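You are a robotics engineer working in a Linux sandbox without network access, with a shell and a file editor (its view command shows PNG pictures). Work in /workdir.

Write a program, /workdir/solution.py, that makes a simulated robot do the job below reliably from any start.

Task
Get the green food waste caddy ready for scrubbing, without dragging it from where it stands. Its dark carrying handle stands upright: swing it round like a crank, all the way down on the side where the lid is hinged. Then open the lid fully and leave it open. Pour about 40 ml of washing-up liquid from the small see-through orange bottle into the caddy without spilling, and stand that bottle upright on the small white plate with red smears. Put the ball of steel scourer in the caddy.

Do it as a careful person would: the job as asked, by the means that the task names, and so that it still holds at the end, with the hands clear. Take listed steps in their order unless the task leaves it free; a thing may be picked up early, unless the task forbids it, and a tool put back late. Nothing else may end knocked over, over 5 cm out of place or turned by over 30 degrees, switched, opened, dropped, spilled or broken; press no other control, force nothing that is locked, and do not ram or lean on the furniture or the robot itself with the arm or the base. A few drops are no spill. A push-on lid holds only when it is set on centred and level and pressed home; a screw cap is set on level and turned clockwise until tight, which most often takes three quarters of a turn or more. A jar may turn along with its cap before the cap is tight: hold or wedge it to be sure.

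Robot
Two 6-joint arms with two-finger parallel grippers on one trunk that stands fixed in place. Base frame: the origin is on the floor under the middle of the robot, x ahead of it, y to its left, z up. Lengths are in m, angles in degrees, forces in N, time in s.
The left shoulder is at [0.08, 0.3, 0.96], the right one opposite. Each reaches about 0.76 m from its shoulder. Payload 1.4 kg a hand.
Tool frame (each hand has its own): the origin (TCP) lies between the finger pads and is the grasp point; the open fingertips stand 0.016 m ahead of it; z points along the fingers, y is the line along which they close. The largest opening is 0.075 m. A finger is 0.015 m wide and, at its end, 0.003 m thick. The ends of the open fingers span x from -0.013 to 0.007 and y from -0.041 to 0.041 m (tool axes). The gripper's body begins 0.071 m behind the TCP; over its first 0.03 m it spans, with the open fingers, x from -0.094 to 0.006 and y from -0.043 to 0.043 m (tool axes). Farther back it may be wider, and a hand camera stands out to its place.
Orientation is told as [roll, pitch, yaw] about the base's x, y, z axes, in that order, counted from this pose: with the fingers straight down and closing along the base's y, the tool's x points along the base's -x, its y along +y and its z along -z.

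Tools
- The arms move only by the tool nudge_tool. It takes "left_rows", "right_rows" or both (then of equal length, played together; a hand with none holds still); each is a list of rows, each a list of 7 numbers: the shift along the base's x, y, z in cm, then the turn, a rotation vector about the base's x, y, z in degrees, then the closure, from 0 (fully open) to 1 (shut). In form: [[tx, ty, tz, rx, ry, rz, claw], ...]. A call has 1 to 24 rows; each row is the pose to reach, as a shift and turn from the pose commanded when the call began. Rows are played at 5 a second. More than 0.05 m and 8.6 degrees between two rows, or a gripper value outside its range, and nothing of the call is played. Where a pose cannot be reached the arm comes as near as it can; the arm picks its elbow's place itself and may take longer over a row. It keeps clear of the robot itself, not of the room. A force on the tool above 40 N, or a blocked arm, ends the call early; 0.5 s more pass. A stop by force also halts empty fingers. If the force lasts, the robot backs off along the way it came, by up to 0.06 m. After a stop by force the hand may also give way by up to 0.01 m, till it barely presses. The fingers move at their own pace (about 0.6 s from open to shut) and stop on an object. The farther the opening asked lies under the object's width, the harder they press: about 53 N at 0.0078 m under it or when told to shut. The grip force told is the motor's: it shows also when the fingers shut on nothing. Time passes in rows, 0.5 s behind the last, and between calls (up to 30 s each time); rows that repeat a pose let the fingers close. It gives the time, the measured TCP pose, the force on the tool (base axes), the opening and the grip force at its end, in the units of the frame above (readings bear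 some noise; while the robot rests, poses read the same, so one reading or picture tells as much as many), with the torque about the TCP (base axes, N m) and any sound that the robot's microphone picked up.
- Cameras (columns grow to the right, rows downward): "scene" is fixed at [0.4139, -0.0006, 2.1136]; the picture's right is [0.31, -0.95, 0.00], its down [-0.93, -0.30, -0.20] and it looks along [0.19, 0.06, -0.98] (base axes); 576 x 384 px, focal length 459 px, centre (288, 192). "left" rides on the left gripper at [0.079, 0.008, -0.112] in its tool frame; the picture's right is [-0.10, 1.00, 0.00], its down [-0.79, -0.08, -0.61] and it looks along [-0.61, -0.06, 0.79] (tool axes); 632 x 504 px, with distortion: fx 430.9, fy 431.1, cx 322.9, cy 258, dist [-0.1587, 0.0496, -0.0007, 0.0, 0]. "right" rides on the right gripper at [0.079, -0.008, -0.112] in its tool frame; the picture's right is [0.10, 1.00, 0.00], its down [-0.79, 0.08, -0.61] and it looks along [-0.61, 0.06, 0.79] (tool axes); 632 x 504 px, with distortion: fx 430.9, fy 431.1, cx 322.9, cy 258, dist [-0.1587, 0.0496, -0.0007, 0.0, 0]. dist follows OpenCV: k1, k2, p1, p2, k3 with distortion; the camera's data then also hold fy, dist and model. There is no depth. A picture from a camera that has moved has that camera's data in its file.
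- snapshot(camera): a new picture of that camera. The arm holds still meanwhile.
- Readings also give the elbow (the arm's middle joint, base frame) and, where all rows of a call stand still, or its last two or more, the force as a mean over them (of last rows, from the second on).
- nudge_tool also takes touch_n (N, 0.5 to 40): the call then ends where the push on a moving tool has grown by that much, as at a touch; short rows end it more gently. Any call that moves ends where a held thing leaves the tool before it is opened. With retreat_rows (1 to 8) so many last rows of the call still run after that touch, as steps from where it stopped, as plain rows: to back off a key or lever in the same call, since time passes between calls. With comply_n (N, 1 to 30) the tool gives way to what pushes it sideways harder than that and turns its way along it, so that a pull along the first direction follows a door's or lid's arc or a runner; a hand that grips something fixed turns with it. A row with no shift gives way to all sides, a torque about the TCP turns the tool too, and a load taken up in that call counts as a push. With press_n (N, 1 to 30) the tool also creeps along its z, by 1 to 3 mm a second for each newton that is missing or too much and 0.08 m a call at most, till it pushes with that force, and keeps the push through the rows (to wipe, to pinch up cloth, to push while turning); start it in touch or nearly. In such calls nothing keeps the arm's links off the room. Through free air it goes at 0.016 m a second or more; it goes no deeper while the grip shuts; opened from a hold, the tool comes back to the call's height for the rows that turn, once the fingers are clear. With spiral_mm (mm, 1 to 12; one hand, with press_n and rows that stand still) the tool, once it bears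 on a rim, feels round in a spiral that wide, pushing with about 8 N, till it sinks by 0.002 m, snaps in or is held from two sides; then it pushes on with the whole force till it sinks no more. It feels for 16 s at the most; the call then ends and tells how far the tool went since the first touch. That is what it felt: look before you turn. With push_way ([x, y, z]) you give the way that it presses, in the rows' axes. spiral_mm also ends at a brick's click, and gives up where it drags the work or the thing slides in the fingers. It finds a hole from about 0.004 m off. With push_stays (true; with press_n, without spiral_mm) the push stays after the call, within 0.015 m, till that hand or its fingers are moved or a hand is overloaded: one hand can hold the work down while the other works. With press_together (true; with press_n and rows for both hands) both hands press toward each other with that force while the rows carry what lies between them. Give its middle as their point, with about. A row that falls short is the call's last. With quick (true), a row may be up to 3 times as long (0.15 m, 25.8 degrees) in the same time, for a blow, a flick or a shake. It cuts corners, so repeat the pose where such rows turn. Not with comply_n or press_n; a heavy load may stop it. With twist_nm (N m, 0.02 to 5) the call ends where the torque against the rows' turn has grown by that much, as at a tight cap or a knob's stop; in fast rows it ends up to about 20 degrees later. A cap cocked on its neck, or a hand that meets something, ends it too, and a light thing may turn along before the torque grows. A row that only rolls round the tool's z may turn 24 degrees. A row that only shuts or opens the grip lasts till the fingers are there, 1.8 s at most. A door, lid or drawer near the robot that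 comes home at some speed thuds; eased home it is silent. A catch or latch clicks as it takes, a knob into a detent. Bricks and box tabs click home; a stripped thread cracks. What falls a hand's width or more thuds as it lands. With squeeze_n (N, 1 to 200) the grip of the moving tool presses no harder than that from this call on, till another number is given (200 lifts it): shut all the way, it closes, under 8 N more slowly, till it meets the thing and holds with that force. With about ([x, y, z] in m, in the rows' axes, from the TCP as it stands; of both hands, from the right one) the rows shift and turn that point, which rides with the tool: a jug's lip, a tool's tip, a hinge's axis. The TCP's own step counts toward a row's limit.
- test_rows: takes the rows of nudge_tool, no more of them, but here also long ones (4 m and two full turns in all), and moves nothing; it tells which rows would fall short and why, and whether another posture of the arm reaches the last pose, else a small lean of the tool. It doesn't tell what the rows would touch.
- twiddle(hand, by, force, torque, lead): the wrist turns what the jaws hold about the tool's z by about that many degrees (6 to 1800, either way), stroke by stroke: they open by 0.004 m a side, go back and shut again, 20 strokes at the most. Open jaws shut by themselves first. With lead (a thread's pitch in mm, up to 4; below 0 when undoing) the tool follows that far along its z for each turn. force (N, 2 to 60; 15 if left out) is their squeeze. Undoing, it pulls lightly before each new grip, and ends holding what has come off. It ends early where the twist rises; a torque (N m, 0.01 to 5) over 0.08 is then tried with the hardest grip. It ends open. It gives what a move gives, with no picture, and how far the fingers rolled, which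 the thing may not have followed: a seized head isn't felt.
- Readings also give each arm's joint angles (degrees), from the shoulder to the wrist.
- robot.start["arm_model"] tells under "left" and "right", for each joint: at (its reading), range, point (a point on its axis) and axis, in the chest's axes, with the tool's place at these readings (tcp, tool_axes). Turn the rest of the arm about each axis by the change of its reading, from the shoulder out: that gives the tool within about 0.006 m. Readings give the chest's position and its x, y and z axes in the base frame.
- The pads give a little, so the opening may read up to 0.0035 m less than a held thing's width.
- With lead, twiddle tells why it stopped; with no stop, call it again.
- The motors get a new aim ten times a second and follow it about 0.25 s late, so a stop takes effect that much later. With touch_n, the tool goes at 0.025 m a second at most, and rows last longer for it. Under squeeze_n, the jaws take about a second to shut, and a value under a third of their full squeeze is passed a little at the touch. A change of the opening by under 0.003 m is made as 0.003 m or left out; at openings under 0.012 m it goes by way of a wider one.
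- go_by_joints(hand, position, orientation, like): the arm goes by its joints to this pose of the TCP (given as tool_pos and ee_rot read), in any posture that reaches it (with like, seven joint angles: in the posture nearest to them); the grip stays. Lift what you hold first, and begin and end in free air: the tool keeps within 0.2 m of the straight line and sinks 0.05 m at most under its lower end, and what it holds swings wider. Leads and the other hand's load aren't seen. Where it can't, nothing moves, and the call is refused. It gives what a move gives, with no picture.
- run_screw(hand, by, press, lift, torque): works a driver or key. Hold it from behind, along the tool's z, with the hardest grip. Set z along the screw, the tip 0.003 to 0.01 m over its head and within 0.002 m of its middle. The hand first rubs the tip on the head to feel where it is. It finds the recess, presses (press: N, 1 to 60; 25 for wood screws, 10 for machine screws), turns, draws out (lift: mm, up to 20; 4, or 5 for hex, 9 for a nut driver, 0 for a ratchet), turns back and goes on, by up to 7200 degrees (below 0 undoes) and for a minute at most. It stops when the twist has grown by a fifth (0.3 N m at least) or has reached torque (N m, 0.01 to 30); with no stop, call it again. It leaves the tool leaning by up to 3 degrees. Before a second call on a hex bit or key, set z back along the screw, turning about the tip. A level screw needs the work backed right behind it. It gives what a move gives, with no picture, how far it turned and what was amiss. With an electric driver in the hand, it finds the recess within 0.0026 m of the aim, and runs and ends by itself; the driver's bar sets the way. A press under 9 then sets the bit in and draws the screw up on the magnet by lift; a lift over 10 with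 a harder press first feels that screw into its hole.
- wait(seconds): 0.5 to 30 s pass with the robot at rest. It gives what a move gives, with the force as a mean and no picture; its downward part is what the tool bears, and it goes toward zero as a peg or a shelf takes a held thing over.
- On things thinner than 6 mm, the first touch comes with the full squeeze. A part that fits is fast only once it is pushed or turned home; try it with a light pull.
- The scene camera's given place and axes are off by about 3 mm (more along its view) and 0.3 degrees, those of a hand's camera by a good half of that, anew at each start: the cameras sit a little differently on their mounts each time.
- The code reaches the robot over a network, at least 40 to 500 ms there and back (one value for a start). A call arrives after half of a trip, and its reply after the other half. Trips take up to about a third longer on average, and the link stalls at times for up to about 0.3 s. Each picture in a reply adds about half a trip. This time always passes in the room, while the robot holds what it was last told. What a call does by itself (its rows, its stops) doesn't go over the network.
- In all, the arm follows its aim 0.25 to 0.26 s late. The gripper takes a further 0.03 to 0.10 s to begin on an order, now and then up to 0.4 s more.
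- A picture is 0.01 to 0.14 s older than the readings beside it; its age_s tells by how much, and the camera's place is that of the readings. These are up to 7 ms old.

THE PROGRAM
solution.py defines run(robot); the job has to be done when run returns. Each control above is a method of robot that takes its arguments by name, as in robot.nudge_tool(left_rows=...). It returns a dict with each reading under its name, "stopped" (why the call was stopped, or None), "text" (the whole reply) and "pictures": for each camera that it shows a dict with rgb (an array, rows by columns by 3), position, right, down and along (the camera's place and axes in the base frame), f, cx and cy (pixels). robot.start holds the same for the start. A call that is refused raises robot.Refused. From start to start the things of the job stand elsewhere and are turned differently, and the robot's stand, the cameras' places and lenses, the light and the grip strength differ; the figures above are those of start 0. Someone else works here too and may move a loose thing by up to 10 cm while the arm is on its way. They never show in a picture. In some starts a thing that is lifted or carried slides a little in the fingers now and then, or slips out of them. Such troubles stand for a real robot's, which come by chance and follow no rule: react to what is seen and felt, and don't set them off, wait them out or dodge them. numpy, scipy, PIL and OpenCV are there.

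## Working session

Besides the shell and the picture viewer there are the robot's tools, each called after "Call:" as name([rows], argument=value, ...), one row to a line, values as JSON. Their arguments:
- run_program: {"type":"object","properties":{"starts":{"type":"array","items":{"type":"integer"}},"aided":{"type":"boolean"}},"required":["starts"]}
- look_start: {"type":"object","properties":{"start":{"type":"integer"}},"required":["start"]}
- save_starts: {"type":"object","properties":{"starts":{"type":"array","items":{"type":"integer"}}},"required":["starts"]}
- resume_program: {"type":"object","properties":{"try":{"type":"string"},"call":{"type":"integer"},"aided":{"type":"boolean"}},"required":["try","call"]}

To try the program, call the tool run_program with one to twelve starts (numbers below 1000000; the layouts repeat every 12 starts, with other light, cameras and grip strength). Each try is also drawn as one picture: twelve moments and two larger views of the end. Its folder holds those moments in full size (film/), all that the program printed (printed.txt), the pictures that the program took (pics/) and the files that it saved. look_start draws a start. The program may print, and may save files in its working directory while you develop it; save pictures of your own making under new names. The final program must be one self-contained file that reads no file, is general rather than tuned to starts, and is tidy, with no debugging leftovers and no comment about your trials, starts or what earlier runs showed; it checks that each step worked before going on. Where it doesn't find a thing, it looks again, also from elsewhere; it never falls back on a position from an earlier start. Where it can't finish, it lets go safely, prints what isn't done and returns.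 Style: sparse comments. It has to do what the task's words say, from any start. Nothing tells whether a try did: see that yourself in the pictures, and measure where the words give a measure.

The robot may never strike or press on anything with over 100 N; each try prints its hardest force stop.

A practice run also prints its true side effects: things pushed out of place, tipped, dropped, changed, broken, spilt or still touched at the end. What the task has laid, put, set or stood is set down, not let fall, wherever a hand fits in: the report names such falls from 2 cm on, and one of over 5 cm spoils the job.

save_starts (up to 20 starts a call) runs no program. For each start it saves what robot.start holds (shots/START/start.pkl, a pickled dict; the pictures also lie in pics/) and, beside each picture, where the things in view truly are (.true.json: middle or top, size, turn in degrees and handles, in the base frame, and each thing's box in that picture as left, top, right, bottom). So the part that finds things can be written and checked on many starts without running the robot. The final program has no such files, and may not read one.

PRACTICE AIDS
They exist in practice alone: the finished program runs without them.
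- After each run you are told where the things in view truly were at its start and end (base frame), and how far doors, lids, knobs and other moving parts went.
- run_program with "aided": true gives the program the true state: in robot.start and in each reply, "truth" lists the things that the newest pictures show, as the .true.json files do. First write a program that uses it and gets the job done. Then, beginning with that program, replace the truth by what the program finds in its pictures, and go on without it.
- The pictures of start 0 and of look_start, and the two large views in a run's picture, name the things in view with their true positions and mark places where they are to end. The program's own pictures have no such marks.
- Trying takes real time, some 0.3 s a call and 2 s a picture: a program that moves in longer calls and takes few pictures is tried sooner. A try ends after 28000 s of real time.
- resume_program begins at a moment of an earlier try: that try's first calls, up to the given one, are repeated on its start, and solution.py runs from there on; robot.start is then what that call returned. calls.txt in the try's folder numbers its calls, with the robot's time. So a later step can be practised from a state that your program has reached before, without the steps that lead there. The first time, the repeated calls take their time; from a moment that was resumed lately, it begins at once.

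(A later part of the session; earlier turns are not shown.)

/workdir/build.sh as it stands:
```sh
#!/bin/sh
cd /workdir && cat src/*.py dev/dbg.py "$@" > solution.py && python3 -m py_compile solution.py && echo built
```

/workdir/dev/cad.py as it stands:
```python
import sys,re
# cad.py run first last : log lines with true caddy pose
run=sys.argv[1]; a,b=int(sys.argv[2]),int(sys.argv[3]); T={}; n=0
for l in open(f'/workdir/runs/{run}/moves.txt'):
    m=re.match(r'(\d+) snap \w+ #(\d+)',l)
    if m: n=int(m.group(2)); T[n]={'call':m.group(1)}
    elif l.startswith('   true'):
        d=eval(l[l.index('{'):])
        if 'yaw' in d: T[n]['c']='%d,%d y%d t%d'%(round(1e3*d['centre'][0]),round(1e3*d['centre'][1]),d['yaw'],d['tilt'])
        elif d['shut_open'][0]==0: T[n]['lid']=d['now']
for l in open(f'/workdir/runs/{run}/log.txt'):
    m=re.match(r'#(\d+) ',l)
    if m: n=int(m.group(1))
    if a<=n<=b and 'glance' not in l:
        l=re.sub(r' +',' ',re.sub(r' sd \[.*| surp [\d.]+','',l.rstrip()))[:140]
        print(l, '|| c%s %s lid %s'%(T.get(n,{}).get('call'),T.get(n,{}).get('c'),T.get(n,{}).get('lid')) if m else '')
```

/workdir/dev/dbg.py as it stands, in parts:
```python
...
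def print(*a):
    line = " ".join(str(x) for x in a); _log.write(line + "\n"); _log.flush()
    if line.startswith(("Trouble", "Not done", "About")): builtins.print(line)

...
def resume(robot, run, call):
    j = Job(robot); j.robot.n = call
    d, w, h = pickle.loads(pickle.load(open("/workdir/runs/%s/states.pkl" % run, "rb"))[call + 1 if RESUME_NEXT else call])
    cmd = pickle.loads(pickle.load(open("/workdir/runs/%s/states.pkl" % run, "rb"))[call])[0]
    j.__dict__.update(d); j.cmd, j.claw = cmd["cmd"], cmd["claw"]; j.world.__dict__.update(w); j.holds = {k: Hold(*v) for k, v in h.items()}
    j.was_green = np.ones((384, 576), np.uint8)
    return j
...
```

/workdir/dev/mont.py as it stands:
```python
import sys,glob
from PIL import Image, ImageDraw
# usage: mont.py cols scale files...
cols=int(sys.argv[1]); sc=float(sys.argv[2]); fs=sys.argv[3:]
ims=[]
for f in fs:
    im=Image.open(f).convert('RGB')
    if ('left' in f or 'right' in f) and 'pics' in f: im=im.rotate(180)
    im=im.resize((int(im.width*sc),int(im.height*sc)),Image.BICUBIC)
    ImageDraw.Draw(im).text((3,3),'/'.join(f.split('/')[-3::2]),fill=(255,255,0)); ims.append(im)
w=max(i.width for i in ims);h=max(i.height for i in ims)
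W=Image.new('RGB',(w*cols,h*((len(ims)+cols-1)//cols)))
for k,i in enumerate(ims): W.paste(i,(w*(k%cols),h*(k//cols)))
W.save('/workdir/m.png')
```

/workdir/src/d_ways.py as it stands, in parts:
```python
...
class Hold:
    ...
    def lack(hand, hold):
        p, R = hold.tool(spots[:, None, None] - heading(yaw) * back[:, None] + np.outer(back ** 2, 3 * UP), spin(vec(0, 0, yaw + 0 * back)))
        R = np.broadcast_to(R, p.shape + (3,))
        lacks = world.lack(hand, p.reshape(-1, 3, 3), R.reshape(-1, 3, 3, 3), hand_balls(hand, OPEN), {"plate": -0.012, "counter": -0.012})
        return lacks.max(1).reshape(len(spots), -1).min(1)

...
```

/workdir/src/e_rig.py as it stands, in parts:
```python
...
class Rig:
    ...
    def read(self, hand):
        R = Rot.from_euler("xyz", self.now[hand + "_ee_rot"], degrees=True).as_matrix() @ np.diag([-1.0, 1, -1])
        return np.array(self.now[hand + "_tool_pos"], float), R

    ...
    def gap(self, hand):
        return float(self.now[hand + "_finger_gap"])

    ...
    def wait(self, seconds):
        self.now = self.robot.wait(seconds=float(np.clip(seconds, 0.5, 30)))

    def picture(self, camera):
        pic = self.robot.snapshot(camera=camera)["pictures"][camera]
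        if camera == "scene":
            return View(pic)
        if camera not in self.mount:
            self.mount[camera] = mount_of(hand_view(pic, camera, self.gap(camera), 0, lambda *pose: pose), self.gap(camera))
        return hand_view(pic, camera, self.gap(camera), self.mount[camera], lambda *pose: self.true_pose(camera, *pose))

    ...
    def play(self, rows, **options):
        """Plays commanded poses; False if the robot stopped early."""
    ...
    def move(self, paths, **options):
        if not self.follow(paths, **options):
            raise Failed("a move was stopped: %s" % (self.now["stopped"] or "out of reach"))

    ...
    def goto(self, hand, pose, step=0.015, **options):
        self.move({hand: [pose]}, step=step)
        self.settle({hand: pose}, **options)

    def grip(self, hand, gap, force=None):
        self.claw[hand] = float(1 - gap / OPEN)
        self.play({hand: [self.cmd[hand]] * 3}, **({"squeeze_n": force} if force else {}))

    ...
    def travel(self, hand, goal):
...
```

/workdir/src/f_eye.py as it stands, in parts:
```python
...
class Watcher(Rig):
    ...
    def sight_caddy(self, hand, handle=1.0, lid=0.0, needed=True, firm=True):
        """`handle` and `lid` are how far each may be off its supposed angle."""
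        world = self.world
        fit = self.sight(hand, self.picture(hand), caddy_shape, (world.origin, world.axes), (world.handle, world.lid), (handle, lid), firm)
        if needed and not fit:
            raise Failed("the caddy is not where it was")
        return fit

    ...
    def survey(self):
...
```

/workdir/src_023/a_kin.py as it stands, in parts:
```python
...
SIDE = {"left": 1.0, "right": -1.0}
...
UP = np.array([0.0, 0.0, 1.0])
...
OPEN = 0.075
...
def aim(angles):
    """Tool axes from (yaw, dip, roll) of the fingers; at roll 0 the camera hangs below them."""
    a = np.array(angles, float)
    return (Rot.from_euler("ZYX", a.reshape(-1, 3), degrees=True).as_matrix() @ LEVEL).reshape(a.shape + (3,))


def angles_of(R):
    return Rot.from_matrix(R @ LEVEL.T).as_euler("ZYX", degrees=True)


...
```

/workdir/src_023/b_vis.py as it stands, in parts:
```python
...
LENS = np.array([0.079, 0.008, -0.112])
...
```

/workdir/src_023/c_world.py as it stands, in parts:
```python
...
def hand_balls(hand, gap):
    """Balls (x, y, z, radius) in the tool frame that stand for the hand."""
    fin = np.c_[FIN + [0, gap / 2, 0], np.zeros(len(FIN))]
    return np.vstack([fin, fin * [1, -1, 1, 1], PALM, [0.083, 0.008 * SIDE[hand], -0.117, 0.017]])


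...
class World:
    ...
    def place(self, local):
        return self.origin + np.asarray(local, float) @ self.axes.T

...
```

```bash
cd /workdir && python3 dev/cad.py 026_start66 0 30; ls runs/026_start66 | head -50; python3 dev/mont.py 3 0.8 runs/026_start66/fit007* runs/026_start66/fit009* runs/026_start66/fit011* runs/026_start66/fit014* runs/026_start66/fit016* runs/026_start63/fit002*
```

```text
#1 t3 survey sup 0.87 cad [635. -9.1] yaw -54.2 own [-0.5 -0.7] || c2 634,-8 y-54 t0 lid -0.0
plans: fork l 0.00; fork r 1.40 
#2 t10 l cad ok sup 0.93 n 132 x [ 2.1 -5.5 3.9 -1. 0.4 2.1] own [-0.1 0. ] || c5 634,-8 y-54 t0 lid -0.0
#3 t13 l cad ok sup 0.95 n 164 x [-1.8 0.6 1.2 -0. 0. 0.5] own [-0.2 0. ] || c8 634,-8 y-54 t0 lid -0.0
#4 t17 l cad ok sup 0.87 n 206 x [ 2.6 -0.3 0.8 0. -0.1 0.1] own [19. 0.] || c12 634,-8 y-54 t0 lid -0.0
#5 t20 l cad ok sup 0.80 n 243 x [-3.1 1.9 -1.4 0.5 0.2 -0.2] own [70.5 0. ] || c15 634,-8 y-54 t0 lid -0.0
#6 t28 survey sup 0.93 cad [635. -9.1] yaw -54.2 own [93. 0.4] || c20 634,-8 y-53 t0 lid -0.0
plans: hook l 0.06; hook l 0.00; hook r 0.00; hook r 0.00 
#7 t37 l cad ok sup 0.50 n 91 x [-0.2 -0.5 -1.7 -0.5 0.3 -0. ] own [93. 0.] || c23 634,-8 y-53 t0 lid -0.0
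#8 t41 l cad NO sup 0.31 n 115 x [ 0.6 1. -1.9 -0.2 0.3 0.1] own [93. 0.] || c27 634,-8 y-53 t0 lid -0.0
Trouble: the caddy is not where it was 
plans: escape l 0.00 
#9 t49 survey sup 0.93 cad [635. -9.1] yaw -54.2 own [93. 0.4] || c32 634,-8 y-53 t0 lid -0.0
plans: hook l 0.08; hook l 0.00; hook r 0.00; hook r 0.00 
#10 t59 r cad ok sup 0.61 n 98 x [ 0.4 3.8 -0.8 -1.4 0.1 0.9] own [93. 0.] || c35 634,-8 y-53 t0 lid -0.0
#11 t63 r cad ok sup 0.57 n 128 x [ 0.2 -1.4 -0. -0.1 0. -0.2] own [93. 0.] || c39 634,-8 y-53 t0 lid -0.0
#12 t65 r cad ok sup 0.54 n 125 x [ 0.5 0.4 -0. 0.1 -0.1 0. ] own [93. 0.] || c41 634,-8 y-53 t0 lid -0.0
#13 t67 r cad ok sup 0.51 n 119 x [ 0. -0. -0.2 0.2 -0.1 0. ] own [93. 0.] || c44 634,-8 y-53 t0 lid -0.0
#14 t71 r cad ok sup 0.66 n 118 x [ 0.3 -0.5 -0.1 -0.1 -0.3 0.1] own [93. 8.2] || c48 634,-8 y-53 t0 lid 8.2
#15 t74 r cad ok sup 0.52 n 120 x [ 1.9 2.4 0.3 -0.3 -0.3 0.2] own [93. 10.6] || c51 639,-10 y-49 t2 lid 8.0
#16 t76 r cad ok sup 0.48 n 177 x [ 3. -0.1 1.2 -1.1 0.1 0.5] own [93. 30.4] || c53 637,-12 y-49 t0 lid 32.5
#17 t79 r cad ok sup 0.44 n 195 x [-0.4 -3.2 2.8 -0.7 -0. 0.1] own [93. 42.4] || c55 636,-12 y-49 t0 lid 45.3
#18 t82 r cad NO sup 0.33 n 109 x [ 1.5 1.2 2.9 0.3 -0.3 0.4] own [93. 67.6] || c58 636,-12 y-49 t0 lid 71.9
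Trouble: the lid did not come along 
plans: escape r 0.00 
heard t90 thud 
#19 t90 survey sup 0.93 cad [637.9 -13. ] yaw -49.0 own [92.6 0.1] || c63 636,-12 y-49 t0 lid -0.0
plans: hook l 0.20; hook l 0.00; hook r 0.00; hook r 0.00 
#20 t100 r cad ok sup 0.90 n 128 x [-1.1 1.4 0.6 -0. -0.8 0.9] own [92.6 0. ] || c66 636,-12 y-49 t0 lid -0.0
#21 t105 r cad ok sup 0.90 n 133 x [ 0.1 -0.4 0.1 0. -0.1 0. ] own [92.6 0. ] || c71 636,-12 y-49 t0 lid -0.0
#22 t109 r cad ok sup 0.90 n 128 x [ 0.4 -1.5 0.4 -0. -0.1 -0.1] own [92.6 0. ] || c76 636,-12 y-49 t0 lid -0.0
#23 t113 r cad ok sup 0.90 n 124 x [-0.6 0.3 0. -0.1 0.1 0.1] own [92.6 0. ] || c81 636,-12 y-49 t0 lid -0.0
#24 t120 r cad ok sup 0.87 n 113 x [ 0.9 0. 0.7 -0.1 0.1 -0. ] own [92.6 8. ] || c89 636,-12 y-49 t0 lid 8.4
#25 t123 r cad ok sup 0.87 n 112 x [-0.4 0.2 1.4 -0. 0. 0.2] own [92.6 8.9] || c93 636,-13 y-48 t0 lid 9.2
#26 t126 r cad ok sup 0.98 n 206 x [ 1. -2.3 0.1 -0.4 -0.3 -0.4] own [92.6 32.3] || c96 636,-13 y-48 t0 lid 32.3
#27 t129 r cad ok sup 0.94 n 210 x [-0.3 -1.3 -0.7 -0.3 -0.2 -0.2] own [92.6 44.6] || c99 636,-13 y-48 t0 lid 44.4
#28 t132 r cad ok sup 0.95 n 144 x [ 0. -2.6 0.3 -0.3 -0.2 -0.4] own [92.6 69. ] || c101 636,-13 y-48 t0 lid 69.1
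#29 t140 survey sup 0.76 cad [637.9 -13. ] yaw -49.0 own [ 92.1 106.9] || c105 636,-13 y-48 t0 lid 108.0
About 0 ml poured. 
calls.txt
film
film.png
fit001_scene.jpg
fit002_lcad.jpg
fit003_lcad.jpg
fit004_lcad.jpg
fit005_lcad.jpg
fit006_scene.jpg
fit007_lcad.jpg
fit008_lcad.jpg
fit009_scene.jpg
fit010_rcad.jpg
fit011_rcad.jpg
fit012_rcad.jpg
fit013_rcad.jpg
fit014_rcad.jpg
fit015_rcad.jpg
fit016_rcad.jpg
fit017_rcad.jpg
fit018_rcad.jpg
fit019_scene.jpg
fit020_rcad.jpg
fit021_rcad.jpg
fit022_rcad.jpg
fit023_rcad.jpg
fit024_rcad.jpg
fit025_rcad.jpg
fit026_rcad.jpg
fit027_rcad.jpg
fit028_rcad.jpg
fit029_scene.jpg
log.txt
moves.txt
pics
printed.txt
solution.py
states.pkl
```

View /workdir/m.png

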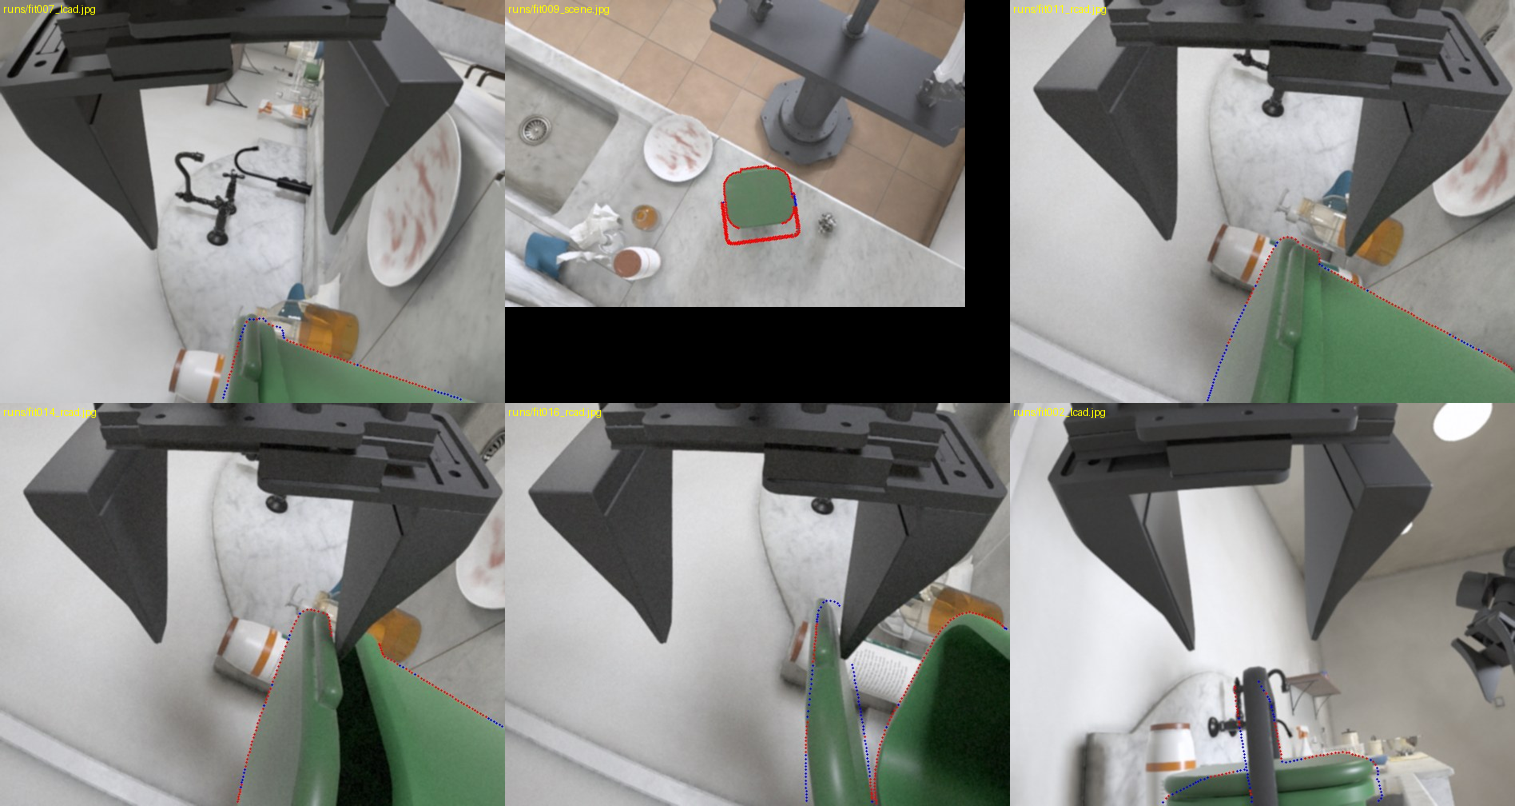

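```bash
cd /workdir && python3 dev/cad.py 026_start67 0 14 | cut -c1-150; python3 dev/cad.py 026_start63 0 12 | cut -c1-150;  python3 dev/cad.py 026_start62 5 8 | cut -c1-150; grep -m3 true runs/026_start67/moves.txt; grep -n "snap scene" runs/026_start67/moves.txt | head -3; head -30 runs/026_start67/calls.txt | cut -c1-100 | tail -14
```

```text
#1 t2 survey sup 0.78 cad [624.8 90.2] yaw 72.0 own [ 0.5 -0.4] || c2 629,90 y72 t0 lid -0.0
plans: fork l 0.98; fork r 0.00 
#2 t11 r cad ok sup 0.94 n 107 x [13.6 4.2 -6.5 0.6 2.9 -1.3] own [-0.1 0. ] || c5 629,90 y72 t0 lid -0.0
#3 t14 r cad ok sup 0.89 n 229 x [ 0.3 0.6 0.9 0.2 0.6 -0.2] own [0.2 0. ] || c8 629,90 y72 t0 lid -0.0
#4 t21 r cad ok sup 0.93 n 207 x [-1.6 2.7 1.5 0.2 -0.2 -0. ] own [18.8 0. ] || c14 629,90 y72 t0 lid -0.0
#5 t25 r cad ok sup 0.89 n 221 x [ 0.5 -4.8 -0.9 0.2 0.1 -0.3] own [71.8 0. ] || c17 629,90 y72 t0 lid -0.0
#6 t35 survey sup 0.91 cad [624.8 88.6] yaw 73.2 own [91.6 1.2] || c22 629,89 y73 t0 lid -0.0
plans: hook l 2.33; hook l 2.62; hook r 2.56; hook r 2.29; pinch l 0.20; pinch r 0.00 
#7 t45 l cad ok sup 0.73 n 237 x [-6.9 4.8 9.6 -0.5 -3.2 -1.7] own [93.2 0. ] || c25 629,89 y73 t0 lid -0.0
#8 t51 r cad ok sup 0.74 n 252 x [ 3.7 5.6 -1.2 -0.1 -0.1 0.1] own [92.5 0. ] || c28 629,89 y73 t0 lid -0.0
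#9 t58 l cad ok sup 0.64 n 277 x [ 0.4 1.4 0.9 -0. -0.3 -0.1] own [93. 0.] || c33 629,89 y73 t0 lid -0.0
#10 t58 r cad ok sup 0.73 n 309 x [-0. -1.2 1.9 0.3 0.2 0.3] own [93.1 0. ] || c34 629,89 y73 t0 lid -0.0
#11 t62 l cad ok sup 0.62 n 286 x [-0. -0.5 0.3 -0.3 -0. 0. ] own [92.9 0. ] || c38 629,89 y73 t0 lid -0.0
#12 t62 r cad ok sup 0.73 n 323 x [ 0.3 -0. 0.1 0.1 0.2 0.3] own [93.3 0. ] || c39 629,89 y73 t0 lid -0.0
#13 t75 r cad NO sup 0.11 n 338 x [ 3.6 -1.8 -0.5 -0.1 -0.2 -0.1] own [91.7 18.7] || c49 650,88 y75 t13 lid 15.1
heard t78 thud 
Trouble: the lid did not come along 
plans: escape r 0.00; escape l 0.00 
#14 t92 survey sup 0.90 cad [657.3 95.3] yaw 91.4 own [91.9 1.6] || c57 662,96 y91 t0 lid -0.0
plans: hook l 2.18; hook l 2.88; hook r 2.94; hook r 2.35; pinch l 0.00; pinch r 0.15 
#1 t3 survey sup 0.87 cad [545.2 58.2] yaw 104.6 own [-0.8 1.5] || c2 544,55 y105 t0 lid -0.0
plans: fork l 0.00; fork r 0.46 
#2 t10 l cad NO sup 0.38 n 122 x [ 4.8 0.5 -2.6 1.1 -2. -0.4] own [0.2 0. ] || c5 544,55 y105 t0 lid -0.0
Trouble: the caddy is not where it was 
plans: escape l 0.00 
#3 t17 survey sup 0.87 cad [545.2 58.2] yaw 104.6 own [-0.8 1.5] || c10 544,55 y105 t0 lid -0.0
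plans: fork l 0.19; fork r 0.31 
#4 t23 l cad ok sup 0.72 n 226 x [ 5.1 -8.5 9.5 1.6 -5.2 -1.5] own [0.7 0. ] || c13 544,55 y105 t0 lid -0.0
#5 t25 l cad ok sup 0.78 n 244 x [-1.3 -2.6 2.9 0.5 -0.8 0. ] own [0.1 0. ] || c16 544,55 y105 t0 lid -0.0
#6 t30 l cad ok sup 0.72 n 274 x [-2.5 0. 4.5 -0. -0.1 0.7] own [18.2 0. ] || c21 544,55 y105 t0 lid -0.0
#7 t33 l cad ok sup 0.70 n 223 x [-3.2 1.8 2.2 -0.6 0.1 0.2] own [68. 0.] || c24 544,55 y105 t0 lid -0.0
#8 t40 survey sup 0.94 cad [545.2 58.2] yaw 104.6 own [93.7 1.8] || c28 544,55 y105 t0 lid -0.0
plans: hook l 0.39; hook l 1.77; hook r 2.57; hook r 2.04 
#9 t50 l cad NO sup 0.10 n 48 x [ 0.3 0.1 -0.1 0. -0. 0. ] own [93.7 0. ] || c31 544,55 y105 t0 lid -0.0
Trouble: the caddy is not where it was 
plans: escape l 0.25 
#10 t58 survey sup 0.94 cad [545.2 58.2] yaw 104.6 own [93.7 1.8] || c36 544,55 y105 t0 lid -0.0
plans: hook l 1.01; hook l 1.56; hook r 2.52; hook r 2.16; pinch l 0.00; pinch r 0.00 
#11 t68 l cad ok sup 0.77 n 290 x [-4.5 -5.6 5.2 1.4 -1.8 -0.1] own [94. 0.] || c39 544,55 y105 t0 lid -0.0
#12 t73 r cad ok sup 0.75 n 222 x [-1.2 1.8 5.1 0.2 -2.7 0.7] own [94.1 0. ] || c42 544,55 y105 t0 lid -0.0
#5 t19 l cad ok sup 0.93 n 166 x [-0.4 0.8 -0.1 -0.1 -0.1 0.1] own [69.8 0. ] || c14 678,25 y119 t0 lid -0.0
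#6 t27 survey sup 0.88 cad [676.7 25.4] yaw 119.6 own [94.2 0.5] || c19 678,25 y119 t0 lid -0.0
plans: hook l 1.27; hook l 1.36; hook r 2.93; hook r 3.00; pinch l 0.00; pinch r 0.94 
#7 t37 l cad ok sup 0.88 n 201 x [-0. -0.2 0.2 0. 0.1 0.1] own [93.8 0. ] || c22 678,25 y119 t0 lid -0.0
#8 t42 r cad ok sup 0.76 n 204 x [-3.9 -3.8 3.3 -1.5 -3.2 1.6] own [94.1 0. ] || c25 678,25 y119 t0 lid -0.0
   true food waste caddy {'centre': [0.629, 0.091, 1.105], 'moves': 'turns', 'axis': [0.3, 0.95, 0.0], 'pivot': [0.629, 0.09, 1.03], 'now': 0.0, 'shut_open': [-94.0, 94.0]}
   true food waste caddy {'centre': [0.63, 0.09, 1.065], 'moves': 'turns', 'axis': [-0.3, -0.95, 0.0], 'pivot': [0.562, 0.111, 1.059], 'now': -0.0, 'shut_open': [0.0, 108.0]}
   true food waste caddy {'centre': [0.629, 0.09, 0.979], 'yaw': 72.0, 'tilt': 0, 'foot_top_z': [0.9, 1.058]}
2:2 snap scene #1
37:22 snap scene #6
91:52 snap scene #14
17 25.2 s snapshot
18 26.7 s nudge_tool
19 28.6 s nudge_tool
20 30.4 s nudge_tool
21 34.8 s nudge_tool
22 35.1 s snapshot
23 42.0 s nudge_tool
24 45.4 s nudge_tool
25 45.7 s snapshot
26 48.0 s nudge_tool
27 51.4 s nudge_tool
28 51.7 s snapshot
29 54.3 s nudge_tool
30 55.3 s nudge_tool
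```

```bash
cd /workdir && cat > dev/r5.py <<'EOF'
def main(robot):
    j = resume(robot, "026_start67", 22); w = j.world; h = "right"; j.parked = set(SIDE); j.survey()
    side = -1; inward = -side * w.axes[:, 0]; along = w.axes[:, 1]
    def pose(R, x, y, z, gap):
        lower = -np.sign(R[2, 1]); tip = np.array([0.0065 if R[:, 0] @ inward > 0 else -0.005, lower * gap / 2, 0.016])
        return (w.place([side * x, y, z]) - R @ tip, R), tip
    def show(tag):
        r = j.robot.snapshot(camera=h); t = {t["name"]: t for t in r["truth"]}; lid = t["food waste caddy lid"]; c = t["food waste caddy"]
        lower = -np.sign(R[2, 1]); p, S = j.pose(h); tp = (p + S @ [tip[0], lower * j.gap(h) / 2, 0.016] - w.origin) @ w.axes
        builtins.print(tag, "tip", 1e3 * tp, "lid", lid["now"], "pivot", 1e3 * (np.array(lid["pivot"]) - piv0[0]) @ w.axes if piv0 else piv0.append(np.array(lid["pivot"])), "t", c["tilt"], "y", c["yaw"])
    piv0 = []
    opts = []
    for roll in (-90, 90):
        R = aim([58, 10, roll]); (p, _), tip = pose(R, 0.082, -0.02, 0.155, OPEN)
        opts.append((w.lack(h, p[None, None], R[None, None], hand_balls(h, OPEN), near={"lid": -0.003, "body": -0.003, "handle": 0.008})[0, 0], roll))
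    builtins.print(opts); R = aim([58, 10, min(opts)[1]])
    j.grip(h, OPEN); j.travel(h, pose(R, 0.135, -0.03, 0.155, OPEN)[0]); j.sight_caddy(h)
    for x in (0.1, 0.088, 0.084):
        P, tip = pose(R, x, -0.02, 0.155, OPEN); j.goto(h, P, step=0.008, point=tip); j.sight_caddy(h, needed=False)
    show("near")
    j.goto(h, pose(R, 0.0805, -0.02, 0.155, OPEN)[0], step=0.008, point=tip); show("touch")
    for g in (69, 65, 61, 57, 51, 45, 35):
        j.grip(h, g / 1000); show("gap %d" % g)
    c0, R0 = j.cmd[h]
    def go(tag, *steps):
        j.play({h: [(c0 + 1e-3 * (a * inward + b * along + c * UP), R0) for a, b, c in steps]}); show("%s %s" % (tag, steps[-1]))
    go("saw", (1, 6, 0), (2, 12, 0)); go("saw", (3, 6, 0), (4, 0, 0)); go("in", (8, 0, 0)); go("in", (12, 0, 2))
EOF
./build.sh dev/r5.py
```

```text
built
```

Call:
resume_program(try="026_start67", call=22, aided=true)

```text
start 67: the program ran to its end; ended at 85 s after 47 calls; force stops 0; side effects: caddy is still touched; caddy lid is still touched; picture: runs/027_start67/film.png
truly, at the start (base frame, m): food waste caddy handle middle [0.629, 0.091, 1.105], turned to 0.0 degrees (shut -94.0, open 94.0); food waste caddy lid middle [0.63, 0.09, 1.065], turned to -0.0 degrees (shut 0.0, open 108.0); washing-up liquid bottle middle [0.603, -0.241, 0.969], turned -4.0 degrees; food waste caddy middle [0.629, 0.09, 0.979], turned 72.0 degrees; side plate middle [0.418, -0.187, 0.91], turned 166.0 degrees; steel scourer middle [0.544, 0.264, 0.912], turned 82.0 degrees
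truly, at the end (base frame, m): food waste caddy handle middle [0.561, 0.123, 1.026], turned to -94.0 degrees (shut -94.0, open 94.0); food waste caddy lid middle [0.635, 0.106, 1.067], turned to -0.0 degrees (shut 0.0, open 108.0); washing-up liquid bottle middle [0.603, -0.241, 0.969], turned -4.0 degrees; food waste caddy middle [0.634, 0.104, 0.981], turned 77.0 degrees; side plate middle [0.418, -0.187, 0.91], turned 166.0 degrees; steel scourer middle [0.544, 0.264, 0.912], turned 82.0 degrees; powder lid middle [0.717, -0.095, 1.124], turned -18.0 degrees; scouring powder canister middle [0.717, -0.095, 1.013], turned -18.0 degrees; soap pump middle [0.703, -0.196, 1.056], slid to -0.0 (shut 0.0, open 0.009); clear soap dispenser middle [0.708, -0.191, 0.972], turned -70.0 degrees; crumpled paper towel middle [0.701, -0.267, 0.918], its own corners [[0.655, -0.213, 0.9], [0.757, -0.304, 0.892], [0.775, -0.269, 0.9], [0.665, -0.204, 0.902]], 55% lying open; creased paper towel middle [0.779, -0.237, 0.932], its own corners [[0.775, -0.175, 0.9], [0.812, -0.266, 0.9], [0.831, -0.289, 0.961], [0.761, -0.197, 0.973]], 29% lying open
truly, parts that move: food waste caddy handle turns from -94 (shut) to 94 (open) degrees: 0 at the start, -94 to 0 on the way, -94 at the end; food waste caddy lid turns from 0 (shut) to 108 (open) degrees: -0 at the start, -0 to 1 on the way, -0 at the end; soap pump slides from 0 (shut) to 9 (open) mm: -0 at the start, -0 to -0 on the way, -0 at the end
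[(np.float64(0.0), -90), (np.float64(0.947529673576355), 90)]
near tip [-84.  -20.8 157.7] lid -0.0 pivot None t 0 y 74.0
touch tip [-81.2 -22.3 154.6] lid -0.0 pivot [ 1.2 -0.7  0. ] t 0 y 75.0
gap 69 tip [-80.6 -22.1 157. ] lid -0.0 pivot [ 2.2 -0.4  1. ] t 0 y 75.0
gap 65 tip [-80.3 -22.  158.2] lid -0.0 pivot [ 2.2 -0.4  0. ] t 0 y 75.0
gap 61 tip [-79.5 -21.9 159.8] lid -0.0 pivot [ 2.2 -0.4  0. ] t 0 y 75.0
gap 57 tip [-78.9 -21.8 161.6] lid -0.0 pivot [ 2.2 -0.4  0. ] t 0 y 75.0
gap 51 tip [-78.7 -21.6 163.7] lid 0.2 pivot [ 3.4 -1.1  1. ] t 0 y 75.0
gap 45 tip [-78.3 -21.1 164.7] lid -0.0 pivot [ 4.4 -0.8  1. ] t 0 y 75.0
gap 35 tip [-76.6 -20.7 168.4] lid 1.0 pivot [ 6.3 -0.2  1. ] t 1 y 75.0
saw (2, 12, 0) tip [-73.1 -11.8 162.2] lid -0.0 pivot [11.8  2.5  0. ] t 0 y 73.0
saw (4, 0, 0) tip [-69.9 -14.4 164. ] lid 0.0 pivot [13.   1.8  1. ] t 1 y 74.0
in (8, 0, 0) tip [-68.  -16.3 164.6] lid -0.0 pivot [13.3  0.9  1. ] t 1 y 75.0
in (12, 0, 2) tip [-65.2 -18.8 165.6] lid -0.0 pivot [13.6 -0.1  2. ] t 1 y 77.0
```

```bash
cd /workdir && ls runs/027_start67/pics | grep png | tail -14 | tr '\n' ' '; cat runs/027_start67/log.txt | cut -c1-150; cat > dev/crop.py <<'EOF'
import sys
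from PIL import Image, ImageDraw
# crop.py cols x0 y0 x1 y1 scale files  (hand pics turned 180 first)
cols=int(sys.argv[1]); b=tuple(map(int,sys.argv[2:6])); sc=float(sys.argv[6]); ims=[]
for f in sys.argv[7:]:
    im=Image.open(f).convert('RGB')
    if ('left' in f or 'right' in f) and 'pics' in f: im=im.rotate(180)
    im=im.crop(b); im=im.resize((int(im.width*sc),int(im.height*sc)),Image.BICUBIC); ImageDraw.Draw(im).text((3,3),f.split('/')[-1],fill=(255,255,0)); ims.append(im)
w,h=ims[0].size; W=Image.new('RGB',(w*cols,h*((len(ims)+cols-1)//cols)))
for k,i in enumerate(ims): W.paste(i,(w*(k%cols),h*(k//cols)))
W.save('/workdir/m.png')
EOF
python3 dev/crop.py 4 200 180 560 480 1.05 $(ls runs/027_start67/pics/*right.png | tail -13 | sed -n '1p;2p;4p;6p;8p;9p;10p;13p')
```

```text
050_right.png 051_right.png 057_right.png 060_right.png 062_right.png 064_right.png 067_right.png 069_right.png 071_right.png 074_right.png 076_right.png 078_right.png 080_right.png 083_right.png   glance {'pla': [407, -189], 'bot': [596, -242], 'sco': [540, 263], 'can': [713, -96]}
#1 t35 survey sup 0.91 cad [624.8  88.6] yaw 73.3 own [91.6  1.2]
#2 t44 r cad ok sup 0.62 n 207 surp 1.5 x [ 3.4  4.9 -2.5  0.5  0.5 -0. ] own [92.5  0. ] sd [1.6 0.8 0.8]
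#3 t50 r cad ok sup 0.76 n 183 surp 0.6 x [ 0.1 -0.2  2.  -0.2  0.2  0. ] own [91.6  0. ] sd [0.9 0.5 0.5]
#4 t55 r cad ok sup 0.77 n 174 surp 0.2 x [-0.2 -0.4  0.6 -0.   0.  -0.1] own [91.6  0. ] sd [0.7 0.6 0.5]
#5 t59 r cad ok sup 0.79 n 168 surp 0.4 x [ 0.5  0.2 -0.4  0.1 -0.1  0.3] own [91.6  0. ] sd [0.7 0.6 0.5]
```

View /workdir/m.png

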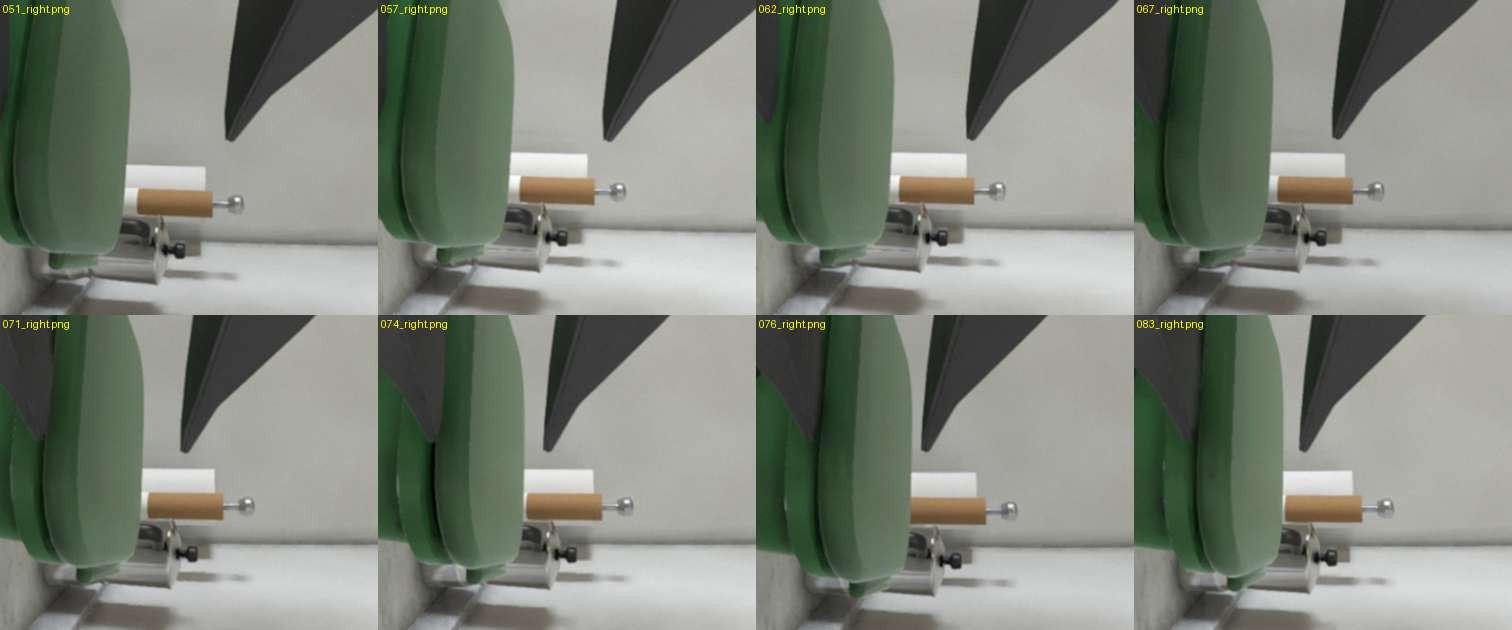

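```bash
cd /workdir && grep nudge runs/027_start67/moves.txt | sed 's/nudge_tool//; s/  */ /g' | tail -32 | cut -c1-150
```

```text
24 39.6 r n3 cmd [ 244. -299. 1127.] [24.1 48.4 1.2] read [ 244. -300. 1125.] [24. 48.5 1.2] F [-1.6, -0.4, -1.4] gap 75.1
25 43.9 r n17 cmd [ 623. -60. 1087.] [ 56.8 11. -88.1] read [ 623. -66. 1089.] [ 56.1 11.3 -87.8] F [-3.1, -0.3, 1.0] gap 75.1
27 46.7 r n6 cmd [ 627. -19. 1084.] [ 56.9 10.8 -87.5] read [ 625. -20. 1089.] [ 57.2 10.7 -88. ] F [-4.1, -2.8, -1.2] gap 75.1
28 47.7 r n1 cmd [ 629. -17. 1079.] [ 56.9 10.8 -87.5] read [ 627. -19. 1082.] [ 57.3 11.1 -87.7] F [-8.4, -3.9, -0.6] gap 75.1
29 48.7 r n1 cmd [ 629. -16. 1082.] [ 56.9 10.8 -87.5] read [ 627. -18. 1083.] [ 57.2 11. -87.8] F [-4.0, -1.9, -0.2] gap 75.1
30 49.9 r n1 cmd [ 628. -16. 1083.] [ 56.9 10.8 -87.5] read [ 627. -18. 1086.] [ 57.2 10.8 -87.9] F [-4.9, -1.9, -0.9] gap 75.1
32 51.7 r n2 cmd [ 632. -5. 1085.] [ 56.9 11.1 -87.4] read [ 630. -9. 1089.] [ 57.1 10.5 -88.1] F [-7.8, -3.7, -1.6] gap 75.1
33 52.7 r n1 cmd [ 632. -4. 1082.] [ 56.9 11.1 -87.4] read [ 630. -7. 1084.] [ 57.2 10.9 -87.9] F [-4.6, -1.7, 0.3] gap 75.1
34 53.7 r n1 cmd [ 632. -4. 1084.] [ 56.9 11.1 -87.4] read [ 630. -6. 1085.] [ 57.2 10.8 -87.9] F [-4.4, -3.2, 0.1] gap 75.1
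35 54.8 r n1 cmd [ 632. -5. 1085.] [ 56.9 11.1 -87.4] read [ 630. -6. 1085.] [ 57.2 10.8 -87.9] F [-2.9, -1.8, -0.6] gap 75.1
37 56.4 r n1 cmd [ 633. -2. 1085.] [ 56.9 11.2 -87.4] read [ 631. -4. 1089.] [ 57.1 10.6 -88.1] F [-9.8, -5.1, -3.0] gap 75.1
38 57.4 r n1 cmd [ 633. -2. 1083.] [ 56.9 11.2 -87.4] read [ 631. -4. 1089.] [ 57.2 10.6 -88. ] F [-3.9, -2.6, 0.5] gap 75.1
39 58.4 r n1 cmd [ 633. -2. 1080.] [ 56.9 11.2 -87.4] read [ 631. -4. 1089.] [ 57.2 10.6 -88.1] F [-0.8, -0.5, 1.4] gap 75.1
40 59.4 r n1 cmd [ 633. -1. 1078.] [ 56.9 11.2 -87.4] read [ 632. -4. 1089.] [ 56.9 10.2 -88.3] F [2.2, -0.6, 2.6] gap 75.1
43 61.5 r n1 cmd [ 635. 2. 1077.] [ 57.2 11.1 -87.4] read [ 634. -4. 1086.] [ 56.6 10.3 -88.4] F [-3.8, -3.4, 0.0] gap 75.1
44 62.6 r n1 cmd [ 633. 5. 1078.] [ 57.2 11.1 -87.4] read [ 634. -3. 1086.] [ 56.1 10.4 -88.5] F [-3.5, -3.4, 0.2] gap 75.1
45 63.6 r n1 cmd [ 631. 8. 1078.] [ 57.2 11.1 -87.4] read [ 634. -2. 1086.] [ 55.6 10.4 -88.6] F [-4.7, -4.5, -0.9] gap 74.8
46 64.6 r n1 cmd [ 628. 11. 1078.] [ 57.2 11.1 -87.4] read [ 634. -2. 1086.] [ 55.4 10.4 -88.6] F [-1.3, -3.4, 0.2] gap 75.1
48 66.7 r n3 cmd [ 628. 11. 1078.] [ 57.2 11.1 -87.4] read [ 634. -1. 1085.] [ 55.4 10.5 -88.4] F [-2.9, -3.2, -0.1] gap 69.1
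50 68.5 r n3 cmd [ 628. 11. 1078.] [ 57.2 11.1 -87.4] read [ 633. -1. 1084.] [ 55.3 10.7 -88.3] F [-2.2, -2.5, 0.6] gap 65.1
52 70.6 r n3 cmd [ 628. 11. 1078.] [ 57.2 11.1 -87.4] read [ 633. -1. 1084.] [ 55.3 10.7 -88.3] F [-0.9, -2.7, -0.6] gap 61.0
54 72.5 r n3 cmd [ 628. 11. 1078.] [ 57.2 11.1 -87.4] read [ 633. -0. 1084.] [ 55.3 10.7 -88.3] F [-0.4, -2.7, 0.9] gap 57.0
56 74.4 r n3 cmd [ 628. 11. 1078.] [ 57.2 11.1 -87.4] read [ 633. -1. 1083.] [ 55.3 10.9 -88.2] F [-1.5, -2.9, 0.8] gap 51.0
58 76.5 r n3 cmd [ 628. 11. 1078.] [ 57.2 11.1 -87.4] read [ 633. -0. 1081.] [ 55.4 11.3 -87.9] F [-1.9, -3.4, 0.9] gap 45.1
60 78.5 r n3 cmd [ 628. 11. 1078.] [ 57.2 11.1 -87.4] read [ 632. 0. 1080.] [ 55.6 11.4 -87.7] F [-2.0, -2.5, 0.4] gap 35.1
62 80.2 r n2 cmd [ 618. 16. 1078.] [ 57.2 11.1 -87.4] read [ 625. 6. 1074.] [ 55.3 11.5 -87.8] F [8.6, 0.9, 1.1] gap 35.1
64 81.9 r n2 cmd [ 630. 14. 1078.] [ 57.2 11.1 -87.4] read [ 628. 9. 1076.] [ 55.8 11.8 -87.4] F [-4.2, -2.4, -1.1] gap 35.1
66 83.4 r n1 cmd [ 631. 18. 1078.] [ 57.2 11.1 -87.4] read [ 631. 10. 1076.] [ 55.8 11.6 -87.6] F [-7.4, -4.2, -2.2] gap 35.1
68 84.9 r n1 cmd [ 632. 22. 1080.] [ 57.2 11.1 -87.4] read [ 634. 12. 1077.] [ 55.8 11.7 -87.3] F [-5.0, -4.0, -2.6] gap 35.1
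```

```bash
cd /workdir && python3 - <<'EOF'
s=open('dev/r5.py').read()
a=s.index('    j.grip(h, OPEN); j.travel'); 
s=s[:a]+'''    j.grip(h, OPEN); j.travel(h, pose(R, 0.135, -0.03, 0.1645, OPEN)[0]); j.sight_caddy(h)
    for x in (0.1, 0.087):
        P, tip = pose(R, x, -0.02, 0.1645, OPEN); j.goto(h, P, step=0.008, point=tip, within=0.0015); j.sight_caddy(h, needed=False)
    show("near")
    j.goto(h, pose(R, 0.084, -0.02, 0.1645, OPEN)[0], step=0.008, point=tip, within=0.0015); show("touch")
    c0, R0 = j.cmd[h]
    def go(tag, *steps):
        j.play({h: [(c0 + 1e-3 * (a * inward + b * along + c * UP), R0) for a, b, c in steps]}); show("%s %s" % (tag, steps[-1]))
    go("in", (4, 0, 0))
    for g in (65, 55, 45, 35):
        j.grip(h, g / 1000); show("gap %d" % g)
    for k in range(3):
        j.wait(2); show("wait")
'''
open('dev/r5.py','w').write(s)
EOF
./build.sh dev/r5.py
```

```text
built
```

Call:
resume_program(try="026_start67", call=22, aided=true)

```text
start 67: the program ran to its end; ended at 78 s after 34 calls; force stops 0; side effects: none; picture: runs/028_start67/film.png
truly, at the start (base frame, m): food waste caddy handle middle [0.629, 0.091, 1.105], turned to 0.0 degrees (shut -94.0, open 94.0); food waste caddy lid middle [0.63, 0.09, 1.065], turned to -0.0 degrees (shut 0.0, open 108.0); washing-up liquid bottle middle [0.603, -0.241, 0.969], turned -4.0 degrees; food waste caddy middle [0.629, 0.09, 0.979], turned 72.0 degrees; side plate middle [0.418, -0.187, 0.91], turned 166.0 degrees; steel scourer middle [0.544, 0.264, 0.912], turned 82.0 degrees
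truly, at the end (base frame, m): food waste caddy handle middle [0.559, 0.11, 1.025], turned to -94.0 degrees (shut -94.0, open 94.0); food waste caddy lid middle [0.632, 0.09, 1.065], turned to -0.0 degrees (shut 0.0, open 108.0); washing-up liquid bottle middle [0.603, -0.241, 0.969], turned -4.0 degrees; food waste caddy middle [0.631, 0.09, 0.979], turned 75.0 degrees; side plate middle [0.418, -0.187, 0.91], turned 166.0 degrees; steel scourer middle [0.544, 0.264, 0.912], turned 82.0 degrees; powder lid middle [0.717, -0.095, 1.124], turned -18.0 degrees; scouring powder canister middle [0.717, -0.095, 1.013], turned -18.0 degrees; soap pump middle [0.703, -0.196, 1.056], slid to -0.0 (shut 0.0, open 0.009); clear soap dispenser middle [0.708, -0.191, 0.972], turned -70.0 degrees; crumpled paper towel middle [0.701, -0.267, 0.918], its own corners [[0.655, -0.213, 0.9], [0.757, -0.304, 0.892], [0.775, -0.269, 0.9], [0.665, -0.204, 0.902]], 55% lying open; creased paper towel middle [0.779, -0.237, 0.932], its own corners [[0.775, -0.175, 0.9], [0.812, -0.266, 0.9], [0.831, -0.289, 0.961], [0.761, -0.197, 0.973]], 29% lying open; blue scouring cloth middle [0.827, -0.34, 0.935], its own corners [[0.775, -0.307, 0.915], [0.797, -0.397, 0.922], [0.872, -0.361, 0.958], [0.87, -0.279, 0.919]], 88% lying open
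truly, parts that move: food waste caddy handle turns from -94 (shut) to 94 (open) degrees: 0 at the start, -94 to 0 on the way, -94 at the end; food waste caddy lid turns from 0 (shut) to 108 (open) degrees: -0 at the start, -0 to 3.5 on the way, -0 at the end; soap pump slides from 0 (shut) to 9 (open) mm: -0 at the start, -0 to -0 on the way, -0 at the end
[(np.float64(0.0), -90), (np.float64(0.9473133087158203), 90)]
near tip [-86.3 -19.7 162. ] lid -0.0 pivot None t 0 y 73.0
touch tip [-84.2 -19.9 162.8] lid -0.0 pivot [0. 0. 0.] t 0 y 73.0
in (4, 0, 0) tip [-83.2 -21.2 163. ] lid -0.0 pivot [-0.7 -1.2  0. ] t 0 y 74.0
gap 65 tip [-82.1 -21.5 167.6] lid 1.7 pivot [ 0.3 -1.   1. ] t 0 y 74.0
gap 55 tip [-81.2 -22.5 172.2] lid 3.5 pivot [ 0.6 -1.9  1. ] t 1 y 75.0
gap 45 tip [-80.4 -22.9 176.8] lid -0.0 pivot [-1.3 -2.5  0. ] t 0 y 75.0
gap 35 tip [-78.2 -22.3 184.9] lid -0.0 pivot [-1.3 -2.5  0. ] t 0 y 75.0
wait tip [-78.  -22.2 185.1] lid -0.0 pivot [-1.3 -2.5  0. ] t 0 y 75.0
wait tip [-77.8 -22.2 185.3] lid -0.0 pivot [-1.3 -2.5  0. ] t 0 y 75.0
wait tip [-77.8 -22.1 185.4] lid -0.0 pivot [-1.3 -2.5  0. ] t 0 y 75.0
```

```bash
cd /workdir
cat > dev/r5.py <<'EOF'
def main(robot):
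    j = resume(robot, "026_start67", 22); w = j.world; j.parked = set(SIDE); j.survey()
    j.grip("right", 0)
    at = np.array([0.40, 0.0, 1.22])
    for k, yaw in enumerate((60, 30, 0)):
        R = aim([yaw, 0, 0])
        if k == 0:
            j.travel("right", (at, R)); L = aim([-70, 37, 0]); cam = at + [-0.03, 0.2, 0.03]
            j.travel("left", (cam - L @ LENS, L))
        else: j.move({"right": [(at, R)]})
        j.wait(1); j.picture("left"); builtins.print(j.read("right")[0], angles_of(j.read("right")[1]))
EOF
./build.sh dev/r5.py; ls runs/026_start63/pics | grep png | tail -14 | tr '\n' ' '; python3 dev/crop.py 3 0 0 632 504 0.8 $(ls runs/026_start63/pics/*t.png | tail -8 | head -6)
```

```text
built
044_scene.png 048_left.png 052_right.png 057_left.png 058_right.png 064_left.png 065_right.png 076_right.png 078_left.png 080_right.png 084_left.png 088_right.png 092_scene.png 098_scene.png 
```

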